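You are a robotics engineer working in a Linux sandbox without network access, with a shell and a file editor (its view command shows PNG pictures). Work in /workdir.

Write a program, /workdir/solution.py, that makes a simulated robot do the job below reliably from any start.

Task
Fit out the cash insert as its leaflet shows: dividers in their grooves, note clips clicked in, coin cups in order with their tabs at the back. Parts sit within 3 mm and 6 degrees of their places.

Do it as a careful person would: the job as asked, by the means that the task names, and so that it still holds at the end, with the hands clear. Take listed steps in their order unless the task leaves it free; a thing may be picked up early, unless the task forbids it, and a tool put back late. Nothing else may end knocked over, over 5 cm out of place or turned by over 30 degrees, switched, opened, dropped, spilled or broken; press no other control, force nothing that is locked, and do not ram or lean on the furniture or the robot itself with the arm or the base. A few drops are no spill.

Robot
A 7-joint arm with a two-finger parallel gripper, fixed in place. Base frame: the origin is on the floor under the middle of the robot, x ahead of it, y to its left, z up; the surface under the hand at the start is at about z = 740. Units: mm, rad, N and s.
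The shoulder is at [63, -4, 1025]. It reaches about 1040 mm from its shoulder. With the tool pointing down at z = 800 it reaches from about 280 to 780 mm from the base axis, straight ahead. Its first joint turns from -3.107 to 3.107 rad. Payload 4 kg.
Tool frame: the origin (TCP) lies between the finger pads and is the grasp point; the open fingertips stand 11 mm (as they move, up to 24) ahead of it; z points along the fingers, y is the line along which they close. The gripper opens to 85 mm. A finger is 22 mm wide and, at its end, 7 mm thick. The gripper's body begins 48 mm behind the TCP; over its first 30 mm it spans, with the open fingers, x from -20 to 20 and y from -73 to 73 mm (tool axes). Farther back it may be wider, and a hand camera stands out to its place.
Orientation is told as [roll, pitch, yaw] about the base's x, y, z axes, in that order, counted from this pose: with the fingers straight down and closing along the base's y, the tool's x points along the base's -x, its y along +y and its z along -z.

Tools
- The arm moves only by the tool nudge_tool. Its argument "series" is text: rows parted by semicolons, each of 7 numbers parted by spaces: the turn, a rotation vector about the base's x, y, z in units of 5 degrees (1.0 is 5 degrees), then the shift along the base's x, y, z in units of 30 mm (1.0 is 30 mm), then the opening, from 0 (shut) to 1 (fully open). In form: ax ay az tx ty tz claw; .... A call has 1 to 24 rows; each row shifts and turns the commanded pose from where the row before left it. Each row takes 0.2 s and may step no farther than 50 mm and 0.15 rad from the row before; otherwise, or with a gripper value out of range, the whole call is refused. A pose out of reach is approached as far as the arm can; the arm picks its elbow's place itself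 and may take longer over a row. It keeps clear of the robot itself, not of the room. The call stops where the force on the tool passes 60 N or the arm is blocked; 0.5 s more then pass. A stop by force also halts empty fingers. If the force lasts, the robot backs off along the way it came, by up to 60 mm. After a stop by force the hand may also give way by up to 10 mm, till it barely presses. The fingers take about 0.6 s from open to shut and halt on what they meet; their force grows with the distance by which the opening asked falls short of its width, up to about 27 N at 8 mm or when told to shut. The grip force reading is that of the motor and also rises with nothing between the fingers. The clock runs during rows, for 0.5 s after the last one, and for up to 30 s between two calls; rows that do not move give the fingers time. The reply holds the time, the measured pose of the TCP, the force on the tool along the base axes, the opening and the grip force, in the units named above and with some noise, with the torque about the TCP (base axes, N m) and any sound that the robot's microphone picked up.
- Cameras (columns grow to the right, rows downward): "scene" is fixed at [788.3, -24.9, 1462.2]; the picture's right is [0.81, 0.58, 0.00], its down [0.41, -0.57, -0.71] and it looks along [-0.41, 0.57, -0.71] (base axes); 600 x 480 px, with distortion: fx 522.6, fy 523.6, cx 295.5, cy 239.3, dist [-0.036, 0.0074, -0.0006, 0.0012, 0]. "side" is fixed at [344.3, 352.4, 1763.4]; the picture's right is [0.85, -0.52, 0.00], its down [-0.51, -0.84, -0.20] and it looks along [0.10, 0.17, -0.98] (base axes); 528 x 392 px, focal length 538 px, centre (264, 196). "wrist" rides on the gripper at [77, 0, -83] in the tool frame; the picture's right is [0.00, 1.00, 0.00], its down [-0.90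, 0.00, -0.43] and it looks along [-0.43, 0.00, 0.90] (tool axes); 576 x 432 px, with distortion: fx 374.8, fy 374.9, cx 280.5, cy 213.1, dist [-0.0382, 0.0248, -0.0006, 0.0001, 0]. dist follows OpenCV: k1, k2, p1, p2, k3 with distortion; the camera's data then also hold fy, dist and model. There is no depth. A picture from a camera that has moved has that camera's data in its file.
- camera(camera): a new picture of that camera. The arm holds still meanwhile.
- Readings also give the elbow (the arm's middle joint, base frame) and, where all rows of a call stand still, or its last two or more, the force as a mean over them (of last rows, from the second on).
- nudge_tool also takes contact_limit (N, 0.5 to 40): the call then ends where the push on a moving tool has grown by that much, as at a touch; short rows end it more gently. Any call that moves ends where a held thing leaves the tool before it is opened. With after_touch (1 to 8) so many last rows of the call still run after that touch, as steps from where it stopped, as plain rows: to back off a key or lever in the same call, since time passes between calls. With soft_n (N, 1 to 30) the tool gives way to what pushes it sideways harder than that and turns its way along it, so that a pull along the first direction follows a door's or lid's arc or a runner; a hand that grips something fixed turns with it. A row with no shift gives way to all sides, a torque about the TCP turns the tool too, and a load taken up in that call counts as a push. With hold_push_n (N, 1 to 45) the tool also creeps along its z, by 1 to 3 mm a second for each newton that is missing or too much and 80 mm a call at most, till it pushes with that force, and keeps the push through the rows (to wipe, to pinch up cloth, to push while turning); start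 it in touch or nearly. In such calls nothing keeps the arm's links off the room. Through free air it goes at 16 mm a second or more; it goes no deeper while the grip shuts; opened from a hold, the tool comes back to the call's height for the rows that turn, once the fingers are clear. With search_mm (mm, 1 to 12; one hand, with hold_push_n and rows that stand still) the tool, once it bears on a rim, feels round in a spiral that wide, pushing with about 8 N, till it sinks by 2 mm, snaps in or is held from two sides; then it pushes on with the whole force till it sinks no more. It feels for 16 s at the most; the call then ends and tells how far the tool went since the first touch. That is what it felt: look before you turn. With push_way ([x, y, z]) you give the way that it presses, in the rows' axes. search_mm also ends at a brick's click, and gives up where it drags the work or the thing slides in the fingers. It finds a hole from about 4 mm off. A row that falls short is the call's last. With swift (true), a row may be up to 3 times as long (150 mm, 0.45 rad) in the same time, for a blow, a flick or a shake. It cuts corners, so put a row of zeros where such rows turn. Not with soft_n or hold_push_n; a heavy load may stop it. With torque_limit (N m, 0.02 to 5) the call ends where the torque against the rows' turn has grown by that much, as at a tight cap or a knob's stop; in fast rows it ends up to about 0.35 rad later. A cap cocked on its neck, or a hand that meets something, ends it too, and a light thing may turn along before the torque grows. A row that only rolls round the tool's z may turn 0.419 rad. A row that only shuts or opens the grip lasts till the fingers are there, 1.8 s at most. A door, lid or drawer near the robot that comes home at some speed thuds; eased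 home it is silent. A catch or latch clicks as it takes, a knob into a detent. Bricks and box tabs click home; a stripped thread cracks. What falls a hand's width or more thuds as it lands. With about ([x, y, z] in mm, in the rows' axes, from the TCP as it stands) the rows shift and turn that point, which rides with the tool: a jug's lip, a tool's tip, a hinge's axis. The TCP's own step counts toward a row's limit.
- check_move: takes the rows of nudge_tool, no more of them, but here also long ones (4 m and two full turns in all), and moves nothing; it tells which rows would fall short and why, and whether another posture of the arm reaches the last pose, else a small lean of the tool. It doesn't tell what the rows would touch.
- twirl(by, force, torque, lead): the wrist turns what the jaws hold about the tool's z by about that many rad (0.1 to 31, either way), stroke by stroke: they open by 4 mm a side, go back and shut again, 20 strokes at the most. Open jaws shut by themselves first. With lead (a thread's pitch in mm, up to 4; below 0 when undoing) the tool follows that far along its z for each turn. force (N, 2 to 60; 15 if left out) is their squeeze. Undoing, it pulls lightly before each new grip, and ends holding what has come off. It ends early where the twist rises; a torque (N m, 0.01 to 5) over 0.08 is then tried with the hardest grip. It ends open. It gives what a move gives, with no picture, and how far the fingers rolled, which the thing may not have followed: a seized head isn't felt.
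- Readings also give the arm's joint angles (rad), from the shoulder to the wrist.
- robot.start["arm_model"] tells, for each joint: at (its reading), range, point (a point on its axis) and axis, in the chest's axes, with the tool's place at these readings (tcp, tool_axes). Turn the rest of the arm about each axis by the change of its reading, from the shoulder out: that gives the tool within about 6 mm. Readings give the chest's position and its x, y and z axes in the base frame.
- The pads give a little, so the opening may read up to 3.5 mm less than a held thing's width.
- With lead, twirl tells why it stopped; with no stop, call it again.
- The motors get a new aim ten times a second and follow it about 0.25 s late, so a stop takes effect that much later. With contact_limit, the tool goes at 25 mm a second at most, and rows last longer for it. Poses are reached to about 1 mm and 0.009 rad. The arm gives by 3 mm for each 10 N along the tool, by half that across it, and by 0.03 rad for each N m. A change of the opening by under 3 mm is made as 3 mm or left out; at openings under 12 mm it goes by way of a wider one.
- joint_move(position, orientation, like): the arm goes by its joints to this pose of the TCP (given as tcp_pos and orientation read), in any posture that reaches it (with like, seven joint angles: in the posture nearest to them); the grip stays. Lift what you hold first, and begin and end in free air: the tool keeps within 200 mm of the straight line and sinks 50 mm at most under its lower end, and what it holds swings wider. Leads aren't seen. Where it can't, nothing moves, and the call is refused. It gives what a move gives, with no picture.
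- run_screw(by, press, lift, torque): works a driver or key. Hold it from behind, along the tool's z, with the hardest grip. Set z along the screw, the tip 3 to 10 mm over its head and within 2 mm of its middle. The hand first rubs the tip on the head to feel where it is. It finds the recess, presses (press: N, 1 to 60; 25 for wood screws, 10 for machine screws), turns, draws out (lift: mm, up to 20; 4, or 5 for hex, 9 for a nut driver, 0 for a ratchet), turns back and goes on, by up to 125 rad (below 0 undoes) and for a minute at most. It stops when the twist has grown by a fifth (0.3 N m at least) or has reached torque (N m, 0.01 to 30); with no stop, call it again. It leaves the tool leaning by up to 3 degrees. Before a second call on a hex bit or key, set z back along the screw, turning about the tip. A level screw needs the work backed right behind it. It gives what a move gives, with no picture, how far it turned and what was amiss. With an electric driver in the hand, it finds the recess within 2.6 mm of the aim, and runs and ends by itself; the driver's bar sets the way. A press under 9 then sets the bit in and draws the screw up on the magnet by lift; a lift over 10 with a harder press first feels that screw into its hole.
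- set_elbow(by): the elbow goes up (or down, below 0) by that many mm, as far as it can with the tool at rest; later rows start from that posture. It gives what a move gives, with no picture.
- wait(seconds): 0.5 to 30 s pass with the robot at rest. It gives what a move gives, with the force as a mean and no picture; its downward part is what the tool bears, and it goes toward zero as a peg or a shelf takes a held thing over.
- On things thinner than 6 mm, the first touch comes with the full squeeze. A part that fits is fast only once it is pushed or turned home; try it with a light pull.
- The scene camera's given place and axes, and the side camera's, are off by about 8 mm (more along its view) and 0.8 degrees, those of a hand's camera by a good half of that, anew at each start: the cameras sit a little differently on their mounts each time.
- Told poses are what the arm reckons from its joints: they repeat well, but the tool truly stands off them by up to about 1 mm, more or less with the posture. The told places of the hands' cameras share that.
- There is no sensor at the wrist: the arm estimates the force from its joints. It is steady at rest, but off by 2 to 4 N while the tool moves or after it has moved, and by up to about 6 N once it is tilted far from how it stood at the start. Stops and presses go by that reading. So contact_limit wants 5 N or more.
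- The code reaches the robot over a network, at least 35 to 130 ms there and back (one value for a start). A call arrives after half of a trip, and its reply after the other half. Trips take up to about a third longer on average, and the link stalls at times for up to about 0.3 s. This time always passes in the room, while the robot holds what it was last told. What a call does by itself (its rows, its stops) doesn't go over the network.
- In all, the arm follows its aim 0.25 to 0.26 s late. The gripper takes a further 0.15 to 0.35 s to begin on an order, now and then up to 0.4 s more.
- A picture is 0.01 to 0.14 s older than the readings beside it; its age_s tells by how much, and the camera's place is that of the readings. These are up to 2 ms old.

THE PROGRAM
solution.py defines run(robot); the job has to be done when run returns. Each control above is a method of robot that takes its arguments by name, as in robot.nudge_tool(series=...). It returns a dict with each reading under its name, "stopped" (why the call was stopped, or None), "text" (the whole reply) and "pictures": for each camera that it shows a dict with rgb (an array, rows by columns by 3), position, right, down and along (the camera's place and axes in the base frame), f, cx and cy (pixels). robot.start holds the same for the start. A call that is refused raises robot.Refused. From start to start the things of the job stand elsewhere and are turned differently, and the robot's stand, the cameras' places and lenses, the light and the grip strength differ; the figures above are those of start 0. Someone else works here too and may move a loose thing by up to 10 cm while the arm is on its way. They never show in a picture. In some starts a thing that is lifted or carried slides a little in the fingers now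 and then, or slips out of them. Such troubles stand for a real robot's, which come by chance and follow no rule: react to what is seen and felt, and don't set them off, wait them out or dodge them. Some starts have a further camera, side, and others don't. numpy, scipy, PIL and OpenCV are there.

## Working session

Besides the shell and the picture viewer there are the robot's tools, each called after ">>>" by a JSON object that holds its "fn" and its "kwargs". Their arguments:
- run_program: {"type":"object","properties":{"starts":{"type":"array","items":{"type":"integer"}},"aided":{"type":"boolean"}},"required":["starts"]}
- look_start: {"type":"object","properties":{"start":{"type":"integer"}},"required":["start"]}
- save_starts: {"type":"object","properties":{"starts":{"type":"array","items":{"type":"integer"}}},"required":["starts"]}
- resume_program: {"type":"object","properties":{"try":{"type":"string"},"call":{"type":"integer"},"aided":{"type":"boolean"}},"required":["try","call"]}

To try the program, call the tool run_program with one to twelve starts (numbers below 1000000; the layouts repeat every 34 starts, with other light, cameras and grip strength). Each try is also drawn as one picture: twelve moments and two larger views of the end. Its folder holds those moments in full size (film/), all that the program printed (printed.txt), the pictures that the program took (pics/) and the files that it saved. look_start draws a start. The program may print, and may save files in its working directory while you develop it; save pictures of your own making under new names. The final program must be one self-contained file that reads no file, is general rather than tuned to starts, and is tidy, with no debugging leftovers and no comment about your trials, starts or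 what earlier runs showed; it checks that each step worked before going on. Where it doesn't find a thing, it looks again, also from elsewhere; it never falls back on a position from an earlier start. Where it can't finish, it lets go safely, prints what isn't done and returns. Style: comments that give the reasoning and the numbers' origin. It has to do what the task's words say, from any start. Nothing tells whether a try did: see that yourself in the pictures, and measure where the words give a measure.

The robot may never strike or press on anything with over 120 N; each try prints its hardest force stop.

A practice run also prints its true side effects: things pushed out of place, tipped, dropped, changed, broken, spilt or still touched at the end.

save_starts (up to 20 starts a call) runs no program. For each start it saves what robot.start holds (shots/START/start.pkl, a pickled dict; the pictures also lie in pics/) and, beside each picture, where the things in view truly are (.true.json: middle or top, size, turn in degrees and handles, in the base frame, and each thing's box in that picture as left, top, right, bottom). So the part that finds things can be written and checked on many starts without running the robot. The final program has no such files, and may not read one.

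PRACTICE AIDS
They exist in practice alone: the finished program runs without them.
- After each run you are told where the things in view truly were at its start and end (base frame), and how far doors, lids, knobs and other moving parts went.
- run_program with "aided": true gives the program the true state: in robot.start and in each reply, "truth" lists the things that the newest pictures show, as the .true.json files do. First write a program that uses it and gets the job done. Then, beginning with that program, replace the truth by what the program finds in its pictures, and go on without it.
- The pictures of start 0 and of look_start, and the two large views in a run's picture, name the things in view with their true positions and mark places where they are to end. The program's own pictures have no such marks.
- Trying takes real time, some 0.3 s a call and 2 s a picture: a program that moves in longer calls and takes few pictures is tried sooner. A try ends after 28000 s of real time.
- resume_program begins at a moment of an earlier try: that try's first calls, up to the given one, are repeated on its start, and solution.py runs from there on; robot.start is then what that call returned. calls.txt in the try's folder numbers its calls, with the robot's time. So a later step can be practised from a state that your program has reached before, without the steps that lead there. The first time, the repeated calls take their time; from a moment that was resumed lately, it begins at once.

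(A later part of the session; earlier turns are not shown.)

```bash
cd /workdir; wc -l src/*.py; cat src/a_geo.py src/b_models.py
```

```text
  154 src/a_geo.py
   94 src/b_models.py
  361 src/c_vision.py
  131 src/d_arm.py
  152 src/e_parts.py
  231 src/f_world.py
  330 src/g_job.py
   69 src/z_dev.py
 1522 total
"""Fits out the cash insert as its leaflet shows: dividers, note clips, coin cups.

Every thing is known by a small model of convex solids. A coarse search over colour maps
proposes poses, and fitting the model's edges to the wrist pictures makes them exact.
Lengths are mm, angles rad, forces N. A pose is a 4 x 4 matrix. A thing's own frame has
x to the right, y to the back and z up, as it sits in the insert.
"""
from collections import namedtuple
from itertools import product

import cv2
import numpy as np
from numpy.linalg import inv
from scipy.ndimage import gaussian_filter
from scipy.spatial.transform import Rotation


# ---------------------------------------------------------------- poses

def turn(vector):
    return Rotation.from_rotvec(vector).as_matrix()


def turn_vector(R):
    return Rotation.from_matrix(R).as_rotvec()


def pose(R=np.eye(3), t=(0, 0, 0)):
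    T = np.eye(4)
    T[:3, :3], T[:3, 3] = R, t
    return T


def apply(T, points):
    return np.asarray(points, float) @ T[:3, :3].T + T[:3, 3]


def nudge(v):
    """The pose of a shift v[:3] and a turn v[3:]."""
    return pose(turn(v[3:]), v[:3])


def shifted(T, by):
    return pose(T[:3, :3], T[:3, 3] + by)


def raised(T, by):
    return shifted(T, (0, 0, by))


def apart(A, B):
    """Distance and angle between two poses."""
    return (np.linalg.norm(A[:3, 3] - B[:3, 3]),
            np.linalg.norm(turn_vector(A[:3, :3].T @ B[:3, :3])))


def level(T, height):
    return pose(turn([0, 0, np.arctan2(T[1, 0], T[0, 0])]), (*T[:2, 3], height))


def unit(vectors):
    return vectors / np.linalg.norm(vectors, axis=-1, keepdims=True)


def wrap(angle):
    return (angle + np.pi) % (2 * np.pi) - np.pi


# ---------------------------------------------------------------- models

class Solid:
    """A convex solid between two rings of corners."""

    def __init__(self, lower, upper, colour, edges=True):
        lower, upper = np.array(lower, float), np.array(upper, float)
        self.corners = np.vstack([lower, upper])
        self.colour = colour
        sides = list(zip(lower, np.roll(lower, -1, 0), upper))
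        self.planes = []
        for a, b, c in [lower[:3], upper[:3]] + sides:
            normal = np.cross(b - a, c - a)
            normal *= np.sign(normal @ (a - self.corners.mean(0))) / np.linalg.norm(normal)
            self.planes.append([*normal, normal @ a])
        rings = [e for ring in (lower, upper) for e in zip(ring, np.roll(ring, -1, 0))]
        self.edges = rings + list(zip(lower, upper)) if edges else []

    def faces_at(self, point):
        """The normals of the two faces that meet at a point of an edge."""
        planes = np.array(self.planes)
        return planes[np.argsort(np.abs(planes @ [*point, -1]))[:2], :3]


def box(x, y, z, colour, edges=True):
    ring = [(x[0], y[0]), (x[1], y[0]), (x[1], y[1]), (x[0], y[1])]
    return Solid([(*p, z[0]) for p in ring], [(*p, z[1]) for p in ring], colour, edges)


def prism(half_width, outline, colour, edges=True):
    """An outline in y and z, drawn out along x."""
    return Solid([(-half_width, *p) for p in outline], [(half_width, *p) for p in outline],
                 colour, edges)


def rounded(y, z, cut):
    """A rectangle with its corners cut."""
    return [(y[0] + cut, z[0]), (y[1] - cut, z[0]), (y[1], z[0] + cut), (y[1], z[1] - cut),
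            (y[1] - cut, z[1]), (y[0] + cut, z[1]), (y[0], z[1] - cut), (y[0], z[0] + cut)]


class Shape:
    """Solids, with points spread along their edges.

    Light comes from above, so walls are darker than tops by the share that shade tells.
    """

    def __init__(self, solids, spacing=3.0, shade=0.5):
        self.shade = shade
        most = max(len(s.planes) for s in solids)
        self.planes = np.array([s.planes + s.planes[:1] * (most - len(s.planes))
                                for s in solids], np.float32)
        self.colours = np.array([s.colour for s in solids], float)
        self.corners = np.vstack([s.corners for s in solids])
        self.low, self.high = self.corners.min(0), self.corners.max(0)
        self.middle = (self.low + self.high) / 2
        points, ways, faces = [], [], []
        for solid in solids:
            for a, b in solid.edges:
                length = np.linalg.norm(b - a)
                count = max(int(5 / spacing), int(length / spacing)) if length > 2.5 else 0
                points += [a + (b - a) * (k + 0.5) / count for k in range(count)]
                ways += [(b - a) / length] * count
                faces += [solid.faces_at((a + b) / 2)] * count
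        self.points, self.ways, self.faces = np.array(points), np.array(ways), np.array(faces)

    def distance(self, points):
        """About how far points lie outside the shape; below 0 inside."""
        planes = self.planes.transpose(1, 0, 2)
        beyond = planes[..., :3] @ np.asarray(points, np.float32).T - planes[..., 3:]
        return beyond.max(0).min(0)

    def cast(self, origin, rays):
        """Which rays pass near the shape; their depth, normal and colour where they hit."""
        normals = self.planes[..., :3]
        with np.errstate(divide='ignore', invalid='ignore'):
            a, b = (self.low - origin) / rays, (self.high - origin) / rays
            near = np.flatnonzero(np.minimum(a, b).max(1) <= np.maximum(a, b).min(1))
            slope = normals.transpose(1, 0, 2) @ rays[near].astype(np.float32).T
            depth = (self.planes[..., 3] - normals @ origin.astype(np.float32)).T[..., None] / slope
        entries = np.where(slope < 0, depth, -np.inf)
        enter, leave = entries.max(0), np.where(slope >= 0, depth, np.inf).min(0)
        enter[(enter > leave) | (enter <= 0)] = np.inf
        solid, ray = enter.argmin(0), np.arange(len(near))
        face = entries[:, solid, ray].argmax(0)
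        return near, enter[solid, ray], normals[solid, face], self.colours[solid]


# Colours are RGB of faces that look up, in a picture balanced so that the insert is DARK.
DARK, CREAM, BENCH, TRAY = (88, 87, 87), (205, 200, 180), (135, 155, 138), (122, 124, 128)
STEEL, ORANGE, HIDDEN = (205, 205, 200), (220, 125, 60), (np.nan,) * 3
# The leaflet's order of the cups, from left to right.
CUP_COLOURS = {'white': (205, 202, 190), 'yellow': (190, 150, 25), 'green': (50, 125, 60),
               'blue': (50, 95, 165), 'red': (165, 45, 45)}

# The sizes below are those of the things themselves, measured in close wrist pictures.
GROOVES = [66.5 * k for k in (-1, 0, 1)]
SOCKETS = [66.55 * k for k in (-1.5, -0.5, 0.5, 1.5)]
BAYS = [53.2 * k for k in (-2, -1, 0, 1, 2)]
FLOOR, RAIL = 6.0, 40.0     # the insert's floor and its back rail, above the bench
TRAY_FLOOR = 4.0


def insert_shape():
    """The insert; its origin is on the bench under its middle."""
    solids = [box((-138, 138), (-123.4, 126.5), (0, FLOOR), DARK),
              box((-138, 138), (-126, -123.4), (0, 34), CREAM),
              box((-138, 138), (-123.4, -118.7), (0, 30), DARK),
              box((-133.2, 133.2), (-44.1, -36.8), (0, 32), DARK),
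              box((-138, 138), (99.6, 109), (0, RAIL), DARK),
              box((-138, 138), (117.4, 126.5), (0, RAIL), DARK)]
    xs = [-138] + [x + side for x in SOCKETS for side in (-7.2, 7.2)] + [138]
    solids += [box(x, (109, 117.4), (0, RAIL), DARK) for x in zip(xs[::2], xs[1::2])]
    solids += [box((x - 7.2, x + 7.2), (109, 117.4), (0, 28), (44, 43, 43), False)
               for x in SOCKETS]
    solids += [box((x + 25.8, x + 27.4), (-118.7, -44.1), (0, 12.8), DARK) for x in BAYS[:-1]]
    for side in (-1, 1):
        solids.append(box((side * 133.15, side * 137.85), (-123.4, 99.6), (0, RAIL), DARK))
        solids += [box((x + side * 3.7, x + side * 5.25), y, (0, 32.3), DARK)
                   for x in GROOVES for y in ((-36.8, -30.3), (93.1, 99.6))]
    return Shape(solids)


def cup_shape(colour):
    """A cup with slightly flaring walls and its tab; the origin is under its middle."""
    solids = [box((-22, 22), (-33, 33), (0, 2), tuple(0.8 * c for c in colour), False),
              box((-16.6, 16.6), (32.6, 35.2), (29, 50), colour)]
    rings = ((22.7, 34.4, 0), (24.75, 36, 30))
    for s in (-1, 1):
        solids.append(Solid(*[[(s * x, 2 - y, z), (s * x, y - 2, z), (s * (x - 2.6), y - 2, z),
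                               (s * (x - 2.6), 2 - y, z)] for x, y, z in rings], colour))
        solids.append(Solid(*[[(2 - x, s * y, z), (x - 2, s * y, z), (x - 2, s * (y - 2.6), z),
                               (2 - x, s * (y - 2.6), z)] for x, y, z in rings], colour))
    return Shape(solids, 2.0)


INSERT = insert_shape()
INSERT_BODY = Shape([box((-138, 138), (-126, 126), (0, RAIL), DARK)])
# A divider's origin is the middle of its lower edge.
DIVIDER = Shape([prism(1.41, [(67.5, 0), (67.5, 36), (45.3, 50), (-45.3, 50), (-67.5, 36),
                              (-67.5, 0)], STEEL)], 1.6)
# A clip's origin is the middle of its head's underside, where the peg begins.
# Only the outlines of its head and roller are used: the wires glint, and the edges are round.
CLIP = Shape([prism(11.4, rounded((-9.8, 9.8), (0, 17.5), 1), ORANGE),
              prism(10.5, rounded((-81.8, -74.8), (-29, -22), 2), ORANGE)], 1.5, shade=0)
CUP_BODY = Shape([box((-24, 24), (-35, 35), (0, 30), DARK), box((-17, 17), (32, 35), (30, 50), DARK)])


def fingertip(width):
    """How far the fingertips stand ahead of the TCP: 24 mm shut, 11 mm open."""
    share = width / 85
    return 24.3 - 13.3 * (0.75 * share ** 2 + 0.25 * share ** 6)


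def fingers(gap, *rings):
    """Both fingers in the tool frame, between cross-sections of half width, thickness and z."""
    def ring(side, x, thick, z):
        inner, outer = side * gap / 2, side * (gap / 2 + thick)
        return [(-x, inner, z), (x, inner, z), (x, outer, z), (-x, outer, z)]
    return [Solid(*[ring(side, *sizes) for sizes in rings], HIDDEN) for side in (-1, 1)]


def finger_mask(width):
    """The fingers, a little too large: what they cover in a picture is not used."""
    tip = fingertip(width)
    return Shape(fingers(width - 1.4, (12.5, 11, tip + 1.5), (12.5, 21, tip - 37))
                 + fingers(width - 1.4, (16, 31, tip - 35), (22, 61, tip - 80)), 50)


def hand_points(width, opening):
    """Points on the outline of the hand and its camera, as it closes from opening on width.

    The 2 mm next to the part are left out, and the last 3 mm of the tips, which may touch.
    """
    tip, stroke = fingertip(width), (opening - width) / 2 - 2
    pads = fingers(width + 4, (11, 7 + stroke, tip - 3), (11, 12.5 + stroke, tip - 37))
    rest = fingers(opening, (16, 24, tip - 37), (20, 31, -48)) + [
        box((-20, 20), (-50, 50), (-78, -48), HIDDEN), box((-45, 45), (-45, 45), (-160, -78), HIDDEN),
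        box((55, 97), (-45, 45), (-110, -75), HIDDEN)]
    return np.vstack([Shape(pads, 2.5).points, Shape(rest, 6).points])
```

```bash
cd /workdir; cat src/c_vision.py
```

```text
# ---------------------------------------------------------------- seeing

class View:
    """A picture with its camera. mount corrects the told camera pose, gain the colours."""

    def __init__(self, picture, mount=np.eye(4), gain=1.0, fingers=()):
        self.image = cv2.GaussianBlur(picture['rgb'].astype(np.float32), (0, 0), 0.6)
        self.image *= np.float32(gain)
        u, _, vt = np.linalg.svd(np.array([picture['right'], picture['down'], picture['along']]).T)
        self.camera = pose(u @ vt, picture['position']) @ mount
        self.focal = np.array([picture['f'], picture.get('fy', picture['f'])])
        self.centre = np.array([picture['cx'], picture['cy']])
        self.dist = np.array(picture.get('dist', np.zeros(5)), float)
        self.fingers = list(fingers)

    def pixel(self, points):
        """Pixels of points given in the camera's frame."""
        z = np.maximum(points[..., 2], 1.0)
        x, y = points[..., 0] / z, points[..., 1] / z
        k1, k2, p1, p2, k3 = self.dist
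        r = np.minimum(x * x + y * y, 2.0)
        g = 1 + r * (k1 + r * (k2 + r * k3))
        return np.stack([x * g + 2 * p1 * x * y + p2 * (r + 2 * x * x),
                         y * g + p1 * (r + 2 * y * y) + 2 * p2 * x * y], -1) * self.focal + self.centre

    def project(self, points):
        return self.pixel(apply(inv(self.camera), points))

    def render(self, rays, scene, ground):
        """Depth and colour along rays."""
        depth = np.full(len(rays), np.inf)
        colour = np.tile(np.array(ground, float), (len(rays), 1))
        for shape, T in scene + self.fingers:
            M = inv(T) @ self.camera
            ray, hit, normal, paint = shape.cast(M[:3, 3], rays @ M[:3, :3].T)
            first = hit < depth[ray]
            depth[ray[first]] = hit[first]
            steep = 1 - np.clip(normal[first] @ T[2, :3], 0, 1)
            colour[ray[first]] = paint[first] * (1 - shape.shade * steep)[:, None]
        return depth, colour

    def rays(self, spacing):
        """A grid of rays over the picture."""
        rows, columns = np.mgrid[spacing / 2:self.image.shape[0]:spacing,
                                 spacing / 2:self.image.shape[1]:spacing]
        pixels = np.dstack([columns, rows]) - 0.5
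        rays = np.dstack([(pixels - self.centre) / self.focal + 1e-6, np.ones(rows.shape)])
        rays[..., :2] += (pixels - self.pixel(rays)) / self.focal
        return rays

    def depths(self, rays, scene):
        return self.render(rays.reshape(-1, 3), scene, BENCH)[0].reshape(rays.shape[:-1])

    def unexplained(self, paint, scene):
        """A map by paint, with NaN on the fingers and on known things of that paint.

        Also gives how far each pixel sees before it meets a known thing.
        """
        rays = self.rays(3)
        depth, colour = self.render(rays.reshape(-1, 3), scene, DARK)
        colour = colour.reshape(rays.shape).astype(np.float32)
        alike = cv2.dilate(np.float32(paint(np.nan_to_num(colour)) > 0.25), np.ones((3, 3)))
        known, depth = (cv2.resize(small, self.image.shape[1::-1], interpolation=cv2.INTER_NEAREST)
                        for small in (alike + np.isnan(colour[..., 0]), depth.reshape(alike.shape)))
        return np.float32(np.where(known > 0, np.nan, paint(self.image))), np.float32(depth)

    def surface(self, shape, T):
        """Points spread over what shows of a shape, and up to 3 pixels beyond its outline."""
        rays = self.rays(1.5)
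        fingers, depth = self.depths(rays, []), self.depths(rays, [(shape, T)])
        depth = cv2.erode(np.where(depth < fingers, depth, 1e6), np.ones((5, 5)))
        shows = depth < np.minimum(fingers, 1e6)
        return apply(self.camera, rays[shows] * depth[shows, None])

    def lines(self):
        """Each pixel's edge as a complex number, of size up to 1 and at twice the edge's angle.

        So it doesn't matter which side is the brighter one.
        """
        image = np.log(self.image + 30)
        slope = cv2.Sobel(image, -1, 1, 0) + 1j * cv2.Sobel(image, -1, 0, 1)
        return (slope ** 2).sum(2) / ((np.abs(slope) ** 2).sum(2) + 0.15)

    def edges(self, shape, T, others, ground):
        """The shape's edge points that should show a clean step of colour.

        Gives the points, their pixels, the pixel direction across each edge and the step.
        """
        M = inv(self.camera) @ T
        Q = apply(M, shape.points)
        uv = self.pixel(Q)
        along = self.pixel(Q + 0.5 * shape.ways @ M[:3, :3].T) - uv
        length = np.linalg.norm(along, axis=1)
        limit = np.array(self.image.shape[1::-1]) - 5
        i = np.flatnonzero((Q[:, 2] > 30) & (uv > 4).all(1) & (uv < limit).all(1)
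                           & (length * Q[:, 2] / self.focal[0] > 0.15))
        across = np.c_[-along[i, 1], along[i, 0]] / length[i, None]
        aside = np.c_[across / self.focal, np.zeros(len(i))]
        # Four rays astride the edge: the outer ones show whether another edge is too near.
        rays = np.vstack([Q[i] / Q[i, 2:] + gap * aside for gap in (-1.5, -0.05, 0.05, 1.5)])
        depth, colour = self.render(rays, [(shape, T)] + others, ground)
        depth, colour = depth.reshape(4, -1), colour.reshape(4, -1, 3)
        before, size, after = np.linalg.norm(np.diff(colour, axis=0), axis=2)
        clean = ((np.abs(depth[1:3].min(0) - Q[i, 2]) < 0.7)
                 & (size > 0.11 * np.linalg.norm(colour[1] + colour[2], axis=1))
                 & (before < 0.3 * size) & (after < 0.3 * size))
        step = (colour[2] - colour[1])[clean] / size[clean, None]
        return apply(T, shape.points[i[clean]]), uv[i[clean]], across[clean], step

    def measure(self, shape, T, others, ground, reach):
        """Looks reach pixels to either side of each edge point for steps of its colour.

        Gives the points, how their pixels move with them, and for every half pixel across
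        the edge how firmly a step lies there (0 to 1) and where exactly.
        """
        points, uv, across, step = self.edges(shape, T, others, ground)
        s = np.arange(-reach - 1.5, reach + 1.6, 0.5)
        if not len(points):
            return points, points, *np.zeros((2, 0, len(s) - 6))
        profile = 0
        for aside in (-1.2, 0, 1.2):
            at = (uv + aside * across[:, ::-1] * (1, -1))[:, None] + s[:, None] * across[:, None]
            profile += cv2.remap(self.image, at.astype(np.float32), None, cv2.INTER_CUBIC,
                                 borderMode=cv2.BORDER_REPLICATE) / 3
        slope = np.einsum('nsc,nc->ns', profile[:, 2:] - profile[:, :-2], step)
        a, b, c = slope[:, 1:-3], slope[:, 2:-2], slope[:, 3:-1]
        # Grain makes steps of some 2 % of the brightness; one of 4 % counts half.
        contrast = np.maximum(b, 0) / (np.linalg.norm(profile[:, 3:-3], axis=2) + 40)
        firm = ((b >= a) & (b > c)) * contrast ** 2 / (contrast ** 2 + 0.04 ** 2)
        where = s[3:-3] + np.clip(0.25 * (a - c) / np.minimum(a - 2 * b + c, -1e-6), -0.25, 0.25)
        pull = np.stack([((self.project(points + 0.01 * e) - uv) * across).sum(1) / 0.01
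                         for e in np.eye(3)], 1)
        return points, pull, firm, where


def sample(lines, pixels):
    at = pixels.reshape(-1, *pixels.shape[-2:]).astype(np.float32)
    both = cv2.remap(np.dstack([lines.real, lines.imag]), at, None, cv2.INTER_LINEAR)
    return (both @ [1, 1j]).reshape(pixels.shape[:-1])


def jacobian(points, pull, frame):
    """Pixel offsets for each of the six small motions of a frame."""
    pull = pull @ frame[:3, :3]
    return np.c_[pull, np.cross(apply(inv(frame), points), pull)]


TRIALS = np.random.default_rng(0).normal(size=(3000, 6)) * np.linspace(0, 1, 3000)[:, None] ** 0.3


def pair(J, firm, where, reach, stiffness, change=0.0):
    """Picks the step in the picture that belongs to each edge point; gives offsets and weights.

    Walls have edges side by side, so the nearest step is often the wrong one. Instead, many
    small motions of the whole shape are tried, and the one that meets the most steps decides.
    """
    blur = max(0.8, reach / 7)
    row, expected = np.arange(len(J)), np.zeros(len(J))
    if reach > 2 and len(J):
        s = np.arange(firm.shape[1]) / 2
        support = np.minimum(firm @ np.exp(-0.5 * ((s - s[:, None]) / blur) ** 2), 1)
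        likely = inv(J.T @ J / len(J) / (reach / 3) ** 2 + np.diag(stiffness))
        motions = TRIALS @ np.linalg.cholesky(likely).T
        columns = np.clip(np.rint(2 * (motions @ J.T + reach)), 0, len(s) - 1).astype(int)
        votes = support[row, columns].sum(1) - 0.5 * (change + motions) ** 2 @ stiffness
        expected = J @ motions[votes.argmax()]
    weight = firm / (1 + ((where - expected[:, None]) / (1.5 * blur)) ** 2) ** 2
    best = weight.argmax(1)
    return where[row, best], weight[row, best]


def fit(views, shape, start, spread, others=(), ground=TRAY, reaches=(8, 4, 2, 2), frame=None):
    """Fits a shape's edges to the views; gives its pose and the share of edges that agree.

    spread is how far the pose may be off in each of the six motions of frame.
    """
    frame = start if frame is None else frame
    stiffness = 1 / np.array(spread, float) ** 2
    change, T, weight = np.zeros(6), start, []
    for reach in reaches:
        found = zip(*[view.measure(shape, T, list(others), ground, reach) for view in views])
        points, pull, firm, where = map(np.concatenate, found)
        J = jacobian(points, pull, frame @ nudge(change))
        offset, weight = pair(J, firm, where, reach, stiffness, change)
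        change += np.linalg.solve(J.T @ (J * weight[:, None]) + np.diag(stiffness),
                                  J.T @ (weight * offset) - stiffness * change)
        T = frame @ nudge(change) @ inv(frame) @ start
    return T, np.sum(weight) / (len(weight) + 8)


def surest(fits):
    return max(fits, key=lambda found: found[1], default=(None, 0))


def best_fit(views, shape, starts, *args, **kwargs):
    return surest(fit(views, shape, start, *args, **kwargs) for start in starts)


def calibrate(views, start):
    """Finds the wrist camera's true mount and the insert's pose together.

    The mount is off by some 5 mm and 0.01 rad; each arm pose by about 0.2 mm more.
    """
    told = [view.camera for view in views]
    stiffness = 1 / np.r_[[5] * 3, [0.01] * 3, 30, 30, 0.5, 1e-4, 1e-4, 1,
                          ([0.2] * 3 + [5e-4] * 3) * len(views)] ** 2
    x = np.zeros(len(stiffness))
    loose = 1 / np.array([8, 8, 8, 0.01, 0.01, 0.02]) ** 2
    for reach in (20, 12, 6, 4, 2, 2):
        H, g, T = np.diag(stiffness), -stiffness * x, start @ nudge(x[6:12])
        for k, view in enumerate(views):
            own = slice(12 + 6 * k, 18 + 6 * k)
            view.camera = told[k] @ nudge(x[:6]) @ nudge(x[own])
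            points, pull, firm, where = view.measure(INSERT, T, [], BENCH, reach)
            J = np.zeros((len(points), len(x)))
            J[:, :6] = J[:, own] = -jacobian(points, pull, view.camera)
            J[:, 6:12] = jacobian(points, pull, T)
            offset, weight = pair(J[:, 6:12], firm, where, reach, loose)
            H += J.T @ (J * weight[:, None])
            g += J.T @ (weight * offset)
        x += np.linalg.solve(H, g)
    return nudge(x[:6]), start @ nudge(x[6:12])


def search(views, maps, body, rest, heights, centre, radius, cell, count, yaws=72):
    """Coarse poses of a thing that stands within radius of centre, each with a score up to 1.

    The maps tell from 0 to 1 how much each pixel of a view looks like the thing. Laid onto
    level planes at the given heights, the least of all maps is high only where the thing can be.
    Its cross-sections are slid over these at each yaw: inside should be high, a ring round it low.
    """
    def grid(half):
        line = np.arange(-half, half + 1) * float(cell)
        return np.stack(np.meshgrid(line, line, [0.0]), -1)[:, :, 0]

    ground = grid(int(radius / cell)) + centre
    patch = grid(int(np.linalg.norm(body.corners, axis=1).max() / cell) + 6)
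    planes = [np.nan_to_num(np.fmin.reduce(
        [cv2.remap(picture, np.float32(view.project(ground + (0, 0, z))), None, cv2.INTER_LINEAR,
                   borderValue=np.nan) for view, picture in zip(views, maps)]), nan=0.2)
              for z in heights]
    poses = [pose(turn([0, 0, 2 * np.pi * k / yaws])) @ rest for k in range(yaws)]
    best, which = np.full(ground.shape[:2], -np.inf), np.zeros(ground.shape[:2], int)
    for k, T in enumerate(poses):
        outside = [body.distance(apply(inv(T), patch.reshape(-1, 3) + (0, 0, z))) > cell / 2
                   for z in heights]
        away = np.array([cv2.distanceTransform(np.uint8(o).reshape(patch.shape[:2]), cv2.DIST_L2, 3)
                         for o in outside])
        inside, ring = away == 0, (away > 1.5) & (away < 5)
        kernels = np.float32(inside / inside.sum() - ring / ring.sum())
        score = sum(cv2.filter2D(plane, -1, kernel, borderType=cv2.BORDER_REPLICATE)
                    for plane, kernel in zip(planes, kernels))
        which[score > best] = k
        best = np.maximum(best, score)
    found = []
    while len(found) < count and best.max() > 0.06:
        i = np.unravel_index(best.argmax(), best.shape)
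        T = shifted(poses[which[i]], ground[i])
        found.append((T, best[i]))
        # Peaks near this one, or along its length, belong to the same thing.
        offset = (ground - ground[i]) @ T[:3, :3]
        best[(np.abs(offset) < np.maximum(10 * cell, (body.high - body.low) / 3)).all(2)] = -np.inf
    return found


class Tumble:
    """Looks for a thing that may lie in any way, by the contrast across its outline.

    Each view's map is drawn out along its rays through a block of cells; lengths are in cells.
    """

    CELL, SIZE = 2.0, (140, 140, 60)

    def __init__(self, views, paint, body, scene, centre):
        self.corner = centre - self.CELL * np.array([self.SIZE[0] / 2, self.SIZE[1] / 2, 4])
        self.blocks = np.array([self.block(view, paint, scene) for view in views])
        self.cameras = [(view.camera[:3, 3] - self.corner) / self.CELL for view in views]
        some = np.linspace(0, len(body.points) - 1, 150).astype(int)
        self.middle, self.faces = body.middle, body.faces[some]
        self.points = (body.points[some] - body.middle) / self.CELL

    def block(self, view, paint, scene):
        Q = apply(inv(view.camera), self.corner + self.CELL * np.indices(self.SIZE).reshape(3, -1).T)
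        at = np.float32(view.pixel(Q)).reshape(self.SIZE[0], -1, 2)
        value, depth = (cv2.remap(picture, at, None, cv2.INTER_NEAREST, borderValue=np.nan).ravel()
                        for picture in view.unexplained(paint, scene))
        # Faces in shade count in full. What can't be seen counts a little, as it may be the thing.
        seen = (Q[:, 2] < depth + 2) & np.isfinite(value)
        return np.float32(np.where(seen, np.minimum(2.5 * value, 1), 0.3)).reshape(self.SIZE)

    def score(self, blocks, gap, R, t):
        """The mean contrast, gap inside and outside the outline, for many poses."""
        out = gap * unit(self.faces.sum(1))
        at = np.float32(R) @ np.float32([self.points - out, self.points + out]).reshape(-1, 3).T
        at = np.int32(at + np.float32(t[..., None] + 0.5)).transpose(1, 0, 2)
        cells = np.ravel_multi_index(at, self.SIZE, mode='clip').reshape(len(t), 2, -1)
        total = 0
        for block, camera in zip(blocks, self.cameras):
            look = np.einsum('nij,ni->nj', R, camera - t)
            outline = (look @ self.faces[:, 0].T) * (look @ self.faces[:, 1].T) < 0
            inside, outside = block.ravel()[cells].transpose(1, 0, 2)
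            total += ((inside - outside) * outline).sum(1) / outline.sum(1)
        return total / len(blocks)

    def poses(self, count, throws=30000):
        """Throws the thing at random onto the cells that all views agree on; the best throws
        are then improved by ever smaller random steps. Gives unlike poses with their scores."""
        rng = np.random.default_rng(0)
        chance = np.float64(self.blocks.min(0).ravel()) ** 8 + 1e-12
        cells = np.unravel_index(rng.choice(chance.size, throws, p=chance / chance.sum()), self.SIZE)
        R = Rotation.random(throws, rng).as_matrix()
        within = rng.choice(self.points, throws) * rng.random((throws, 1)) ** 0.3
        t = np.transpose(cells) - np.einsum('nij,nj->ni', R, within)
        radius = np.linalg.norm(self.points, axis=1).mean()
        for blur, keep in ((2.5, 1500), (1.4, 500), (0.7, 200)):
            blocks = gaussian_filter(self.blocks, (0, blur, blur, blur))
            scores = self.score(blocks, 1.2 * blur, R, t)
            best = np.argsort(-scores)[:keep]
            R, t, scores = R[best], t[best], scores[best]
            for _ in range(100):
                step = blur * rng.normal(size=(keep, 6)) * rng.random((keep, 1))
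                R_new, t_new = R @ turn(step[:, 3:] * 2 / radius), t + step[:, :3]
                new = self.score(blocks, 1.2 * blur, R_new, t_new)
                up = new > scores
                R[up], t[up], scores[up] = R_new[up], t_new[up], new[up]
        found = []
        for i in np.argsort(-scores):
            T = pose(R[i], self.corner + self.CELL * t[i])
            if all(np.greater(apart(T, other), (10, 0.3)).any() for other, _ in found):
                found.append((T, scores[i]))
        return [(T @ pose(t=-self.middle), score) for T, score in found[:count]]


def darkness(image):
    """The insert is about half as bright as most of what lies round it."""
    grey = np.log(image.mean(2) + 8)
    return np.clip((np.median(grey) - grey) / 0.7, 0, 1)


def paleness(image):
    """Steel and white are bright even in their weakest colour, and a little warm in tint.

    The trays are bluish and the bench is green. Thin rims are widened a little.
    """
    r, g, b = np.log(cv2.GaussianBlur(image, (0, 0), 0.8) + 10).transpose(2, 0, 1)
    least = cv2.dilate(image.min(2), np.ones((2, 2)))
    terms = [np.log(least / 70 + 1e-3) / 1.2, (0.09 - np.abs(g - (r + b) / 2)) / 0.04,
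             (r - b + 0.04) / 0.04, (0.3 - r + b) / 0.1]
    return np.clip(terms, 0, 1).prod(0)


def hue_of(degrees, saturation):
    """A map of one hue. Ratios of the colours are used, as they don't change with the light."""
    def paint(image):
        r, g, b = np.log(image + 10).transpose(2, 0, 1)
        tint = (r - g) / 2 ** 0.5 + 1j * (r + g - 2 * b) / 6 ** 0.5
        off = np.angle(tint * np.exp(-1j * np.radians(degrees))) / np.radians(14)
        return np.clip(3 * np.abs(tint) / saturation - 1, 0, 1) * np.exp(-off ** 4)
    return paint
```

```bash
cd /workdir; cat src/d_arm.py src/e_parts.py
```

```text
# ---------------------------------------------------------------- the arm

# Fingers down, closing along x, with the wrist camera on the side of +y.
DOWN = np.array([[0, 1.0, 0], [1, 0, 0], [0, 0, -1]])
CAMERA_AT, CAMERA_LOOKS = np.array([77, 0, -83.0]), np.array([-0.43, 0, 0.903])
STRAIGHT_DOWN = 0.44    # the lean of the hand at which its camera looks straight down
# From the arm's model: the wrist's centre lies 309.5 mm behind the TCP.
WRIST, UPPER_ARM, FOREARM = (0, 0, -309.5), 420, 315


def hand(yaw, lean):
    """The hand with its camera on the back side of a thing at yaw, leaning its tips that way."""
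    return turn([0, 0, yaw]) @ turn([lean, 0, 0]) @ DOWN


def withdrawn(tool, by):
    """The tool drawn back as steeply upward as the faces of its fingers allow."""
    return shifted(tool, by * unit((0, 0, 1) - tool[2, 1] * tool[:3, 1]))


class Arm:
    def __init__(self, robot):
        self.robot, self.now = robot, robot.start
        self.shoulder = np.add(robot.start['arm_model']['point'][1], robot.start['chest position'])
        self.opening = 85.0
        self.mount, self.gain = np.eye(4), 1.0
        self.heard = ''

    @property
    def tool(self):
        R = Rotation.from_euler('xyz', self.now['orientation']).as_matrix()
        return pose(R @ np.diag([-1.0, 1, -1]), self.now['tcp_pos'])

    @property
    def width(self):
        return self.now['grip_width']

    def reaches(self, T):
        """Whether the arm gets there with its elbow up, and no joint close to its limit."""
        span = apply(T, WRIST) - self.shoulder
        length, way = np.linalg.norm(span), unit(span)
        if not 255 < length < 715:
            return False
        along = (length ** 2 + UPPER_ARM ** 2 - FOREARM ** 2) / (2 * length)
        elbow = along * way + np.sqrt(UPPER_ARM ** 2 - along ** 2) * unit((0, 0, 1) - way[2] * way)
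        return (span - elbow) @ T[:3, 2] > FOREARM * np.cos(1.96) and abs(self.spin(T)) < 2.9

    def outward(self, point):
        """The yaw at which a thing at this point has its back away from the robot."""
        x, y = point[:2] - self.shoulder[:2]
        return np.arctan2(-x, y)

    def spin(self, T):
        """How far the camera's side of the hand is turned from outward."""
        return wrap(np.arctan2(T[1, 1], T[0, 1]) - self.outward(T[:3, 3]))

    def move(self, *goals, step=45, opening=None, rest=1, **options):
        """Goes in straight lines through the goals, then rests so many rows.

        Gives the reason for a stop, or None.
        """
        if opening is not None:
            self.opening = opening
        rows, at = [], self.tool
        for goal in goals:
            shift, spin = goal[:3, 3] - at[:3, 3], turn_vector(goal[:3, :3] @ at[:3, :3].T)
            count = int(max(np.linalg.norm(shift) / step, np.linalg.norm(spin) / 0.14)) + 1
            rows += [np.r_[spin / np.radians(5), shift / 30] / count] * count
            at = goal
        rows += [np.zeros(6)] * rest
        for first in range(0, len(rows), 24):
            series = '; '.join(' '.join(f'{v:.4f}' for v in (*row, self.opening / 85))
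                               for row in rows[first:first + 24])
            self.now = self.robot.nudge_tool(series=series, **options)
            self.heard += str(self.now.get('heard', ''))
            if self.now['stopped']:
                break
        return self.now['stopped']

    def rise(self, by, **options):
        return self.move(raised(self.tool, by), **options)

    def unwind(self, goal):
        """Goes to goal by the joints, into the posture with the elbow up and the wrist unwound."""
        like = [self.outward(goal[:3, 3]) + np.pi / 2, 0.4, 0, 1.3, 0, 1.1, 0]
        angles = Rotation.from_matrix(goal[:3, :3] @ np.diag([-1.0, 1, -1])).as_euler('xyz')
        try:
            self.now = self.robot.joint_move(position=goal[:3, 3].tolist(),
                                             orientation=angles.tolist(), like=like)
        except self.robot.Refused:
            log('joint_move refused')  #D
            self.move(goal)

    def travel(self, goal, height, **options):
        """Goes to goal with the TCP at least at this height on the way; tells if it arrived."""
        here = self.tool
        start, end = (raised(T, max(0, height - T[2, 3])) for T in (here, goal))
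        # The last joint ends where the camera faces the robot, so the hand never turns through
        # there: half way it has the mean of its two turns, counted from outward.
        spins = self.spin(start), self.spin(end)
        middle = (start[:3, 3] + end[:3, 3]) / 2
        way = [start] if start[2, 3] > here[2, 3] + 3 else []
        if abs(spins[0] - spins[1]) > 2:
            way.append(pose(hand(self.outward(middle) + np.mean(spins), 0.2), middle))
        way += [end, goal] if end[2, 3] > goal[2, 3] else [goal]
        if self.move(*way, **options):
            return False
        if not self.at(goal):
            log('fell short', apart(self.tool, goal), self.now['text'][:300])  #D
            self.unwind(end)
            self.move(goal)
        return self.at(goal)

    def at(self, goal):
        distance, angle = apart(self.tool, goal)
        return distance < 5 and angle < 0.05

    def viewpoint(self, point, distance, spin=0.0, lean=STRAIGHT_DOWN, roll=0.0):
        """A pose in reach from which the camera sees point; spin is counted from outward."""
        for further in np.arange(0, 0.8, 0.05):
            R = turn([0, 0, self.outward(point)]) @ turn([0, roll, 0]) @ turn([further, 0, 0]) @ hand(spin, lean)
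            T = pose(R, point - R @ (CAMERA_AT + distance * CAMERA_LOOKS))
            if self.reaches(T):
                break
        return T

    def look(self):
        picture = self.robot.camera(camera='wrist')['pictures']['wrist']
        return View(picture, self.mount, self.gain, [(finger_mask(self.width), self.tool)])


# ---------------------------------------------------------------- the parts

FLIP = pose(turn([0, 0, np.pi]))
X, Y, Z = np.eye(3)


class Pinch:
    """A way to hold a part: the fingers come from the side of up and close along across.

    They cover the point at, where the part is width wide, and their tips reach depth past it.
    """

    def __init__(self, at, depth, width, opening, across=X, up=Z):
        self.frame = pose(np.transpose([across, np.cross(up, across), up]), at)
        self.depth, self.width, self.opening = depth, width, opening
        self.hand = hand_points(width, opening)

    def grasp(self, lean, side):
        """The tool's pose on the part, with the camera behind it (side 0) or before it (pi)."""
        R = hand(side, lean)
        # A leaning finger, 22 mm wide, reaches lower with one corner of its tip.
        tips = (0, np.cos(side) * self.depth * np.tan(lean), 11 * abs(np.sin(lean)) - self.depth)
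        return self.frame @ pose(R, tips - R[:, 2] * fingertip(self.width))


class Part:
    """One part and its slot, which is its pose in the insert's frame when it is home.

    standing is its pose over the bench in its tray, with the heights at which it shows best.
    The first pinch is the usual one; the others are for a part that has fallen. If none of
    them takes it home at once, it is put at one of its stages and taken anew from there.
    """

    alike = 1               # how many parts look the same
    twins = [np.eye(4)]     # turns that a coarse search can't tell apart
    symmetries = [np.eye(4)]
    stages = []

    def middle(self, T):
        return apply(T, self.shape.middle)


def on_end(foot, way):
    """The two poses of a divider that stands on its end and leans toward way."""
    lean = turn(0.11 * np.cross(Z, way))
    turns = [lean @ np.transpose([face, Z, np.cross(face, Z)]) for face in (way, -way)]
    return [pose(R, (*foot, FLOOR) - R @ (0, -67.5, 25)) for R in turns]


class Divider(Part):
    kind, alike = 'divider', 3
    shape = body = outline = DIVIDER
    paint = staticmethod(paleness)
    standing = pose(t=(0, 0, TRAY_FLOOR)), [53]
    symmetries = [np.eye(4), FLIP]
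    # By its faces, and deep, so that it has far to go before it slides out.
    # One that lies flat can only be taken by its long edges; then it is stood on its end.
    pinches = [Pinch((0, 0, 28), 20, 3, 20), Pinch((0, 0, 22), 20, 3, 20, up=-Z)] + [
        Pinch((0, y, 25), depth, 50, 62, Z, up)
        for depth in (8, 2) for y in (0, -18, 18) for up in (X, -X)]
    # Its foot is then some 3.5 mm off the rail, the cross wall or a side wall.
    stages = sum([on_end((x, y), way) for y, way in ((94.5, Y), (-32.5, -Y))
                  for x in (-102, 102, -33.25, 33.25)]
                 + [on_end((128 * side, 30), side * X) for side in (-1, 1)], [])
    hover = 85          # clear of the rail however far it has slid

    def __init__(self, number):
        self.name, self.slot = f'divider {number + 1}', pose(t=(GROOVES[number], 31.4, FLOOR))


class Clip(Part):
    kind, alike = 'clip', 4
    shape = body = outline = CLIP
    paint = staticmethod(hue_of(59, 0.55))
    standing = pose(turn([0.055, 0, 0]), (0, 0, 38.8)), [54, 10]
    # By the sides of its head: in the tray the heads stand only 16 mm apart.
    # Else by the head's front and back, above the wires, which leave it at a height of 9 mm.
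    pinches = [Pinch((0, 0, 9), 6, 24, 28), Pinch((0, 0, 14), 3, 20, 28, Y)]
    # It can rest on its peg and roller, across the coin bays, which are still empty.
    stages = [pose(turn([0, 0, side * np.pi / 2]) @ turn([-0.26, 0, 0]), (x - 8 * side, -81.4, FLOOR + 9))
              for side in (-1, 1) for x in (0, -53.2 * side)]
    hover = 18          # its peg, 8 mm long, is then 10 mm over the rail

    def __init__(self, number):
        self.name, self.slot = f'note clip {number + 1}', pose(t=(SOCKETS[number], 113.2, RAIL))


class Cup(Part):
    outline = CUP_BODY
    standing = pose(t=(0, 0, TRAY_FLOOR)), [33, 50]
    twins = [np.eye(4), FLIP]
    # By the edges of its tab, above its neighbours' rims; else by the tab's faces, or its body.
    pinches = [Pinch((0, 32.5, 38), 6, 34, 43), Pinch((0, 33.9, 40), 6, 3, 14, Y)] + [
        Pinch((0, 0, 15 + 9 * up), 6, width, width + 11, across, up * Z)
        for up in (1, -1) for width, across in ((72, Y), (49, X))]
    hover = 42
    HUES = {'yellow': (79, 1.0), 'green': (165, 0.35), 'blue': (-113, 0.42), 'red': (33, 0.68)}

    def __init__(self, number):
        colour = list(CUP_COLOURS)[number]
        self.name = self.kind = f'{colour} coin cup'
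        self.slot = pose(t=(BAYS[number], -81.4, FLOOR))
        # Held round its body, it is let go a little over its bay, either way round.
        # One that is upside down is first laid there on its side.
        lying = [pose(turn([0, side * np.pi / 2, 0]), (-25 * side, 0, 25)) for side in (-1, 1)]
        self.stages = [raised(self.slot @ T, by) for T in self.twins + lying for by in (8, 20)]
        self.shape = cup_shape(CUP_COLOURS[colour])
        # Inside, the white cup is no brighter than the tray; only its rim stands out.
        self.paint, self.body = ((hue_of(*self.HUES[colour]), CUP_BODY) if colour in self.HUES
                                 else (paleness, self.shape))


# A part at the pose start is taken with this pinch and grasp, and brought to slot.
Move = namedtuple('Move', 'start pinch grasp slot')


class Grip:
    """A part in the fingers on its way to slot; held is its pose in the tool frame.

    A part that slides goes down and tips about the line along which the fingers close. Its
    edges are noted in a picture taken at the grasp, and looked for again in later ones.
    """

    DROPS, TIPS = np.arange(-8, 12.1, 0.5), np.radians(np.arange(-25, 25.1, 0.5))

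    def __init__(self, part, move, held, tool, view):
        self.part, self.pinch, self.slot = part, move.pinch, move.slot
        self.held = self.first = held
        pads = (0, 0, fingertip(self.pinch.width) - self.pinch.depth / 2)
        self.pivot = pose((held @ self.pinch.frame)[:3, :3], pads)
        points = view.surface(part.shape, tool @ held)
        lines = sample(view.lines(), view.project(points))
        keep = np.argsort(-np.abs(lines))[:1500]
        self.points, self.lines = apply(inv(tool @ held), points[keep]), lines[keep]

    def slid(self, drop, tip):
        return self.pivot @ nudge([0, 0, -drop, tip, 0, 0]) @ inv(self.pivot) @ self.first

    def update(self, tool, view):
        if self.pinch in Divider.pinches[:2]:
            return      # of a divider held by its faces only the edge shows; its slide is felt
        lines, down = view.lines(), -self.DROPS[:, None, None] * (tool @ self.pivot)[:3, 2]
        tipped = [apply(tool @ self.slid(0, tip), self.points) for tip in self.TIPS]
        scores = np.real([sample(lines, view.project(points + down)) @ self.lines.conj()
                          for points in tipped]) / np.sum(np.abs(self.lines) ** 2)
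        # Shadows move too, so a slide has to fit clearly better than none.
        scores += 0.08 * np.exp(-(self.DROPS / 4) ** 2 - (self.TIPS[:, None] / 0.07) ** 2)
        i, j = np.unravel_index(scores.argmax(), scores.shape)
        self.held = self.slid(self.DROPS[j], self.TIPS[i])
        log('  in hand', self.DROPS[j], round(np.degrees(self.TIPS[i]), 1), round(scores.max(), 2), round(scores[50, 16], 2), true_part(None, self.part, tool @ self.held))  #D
```

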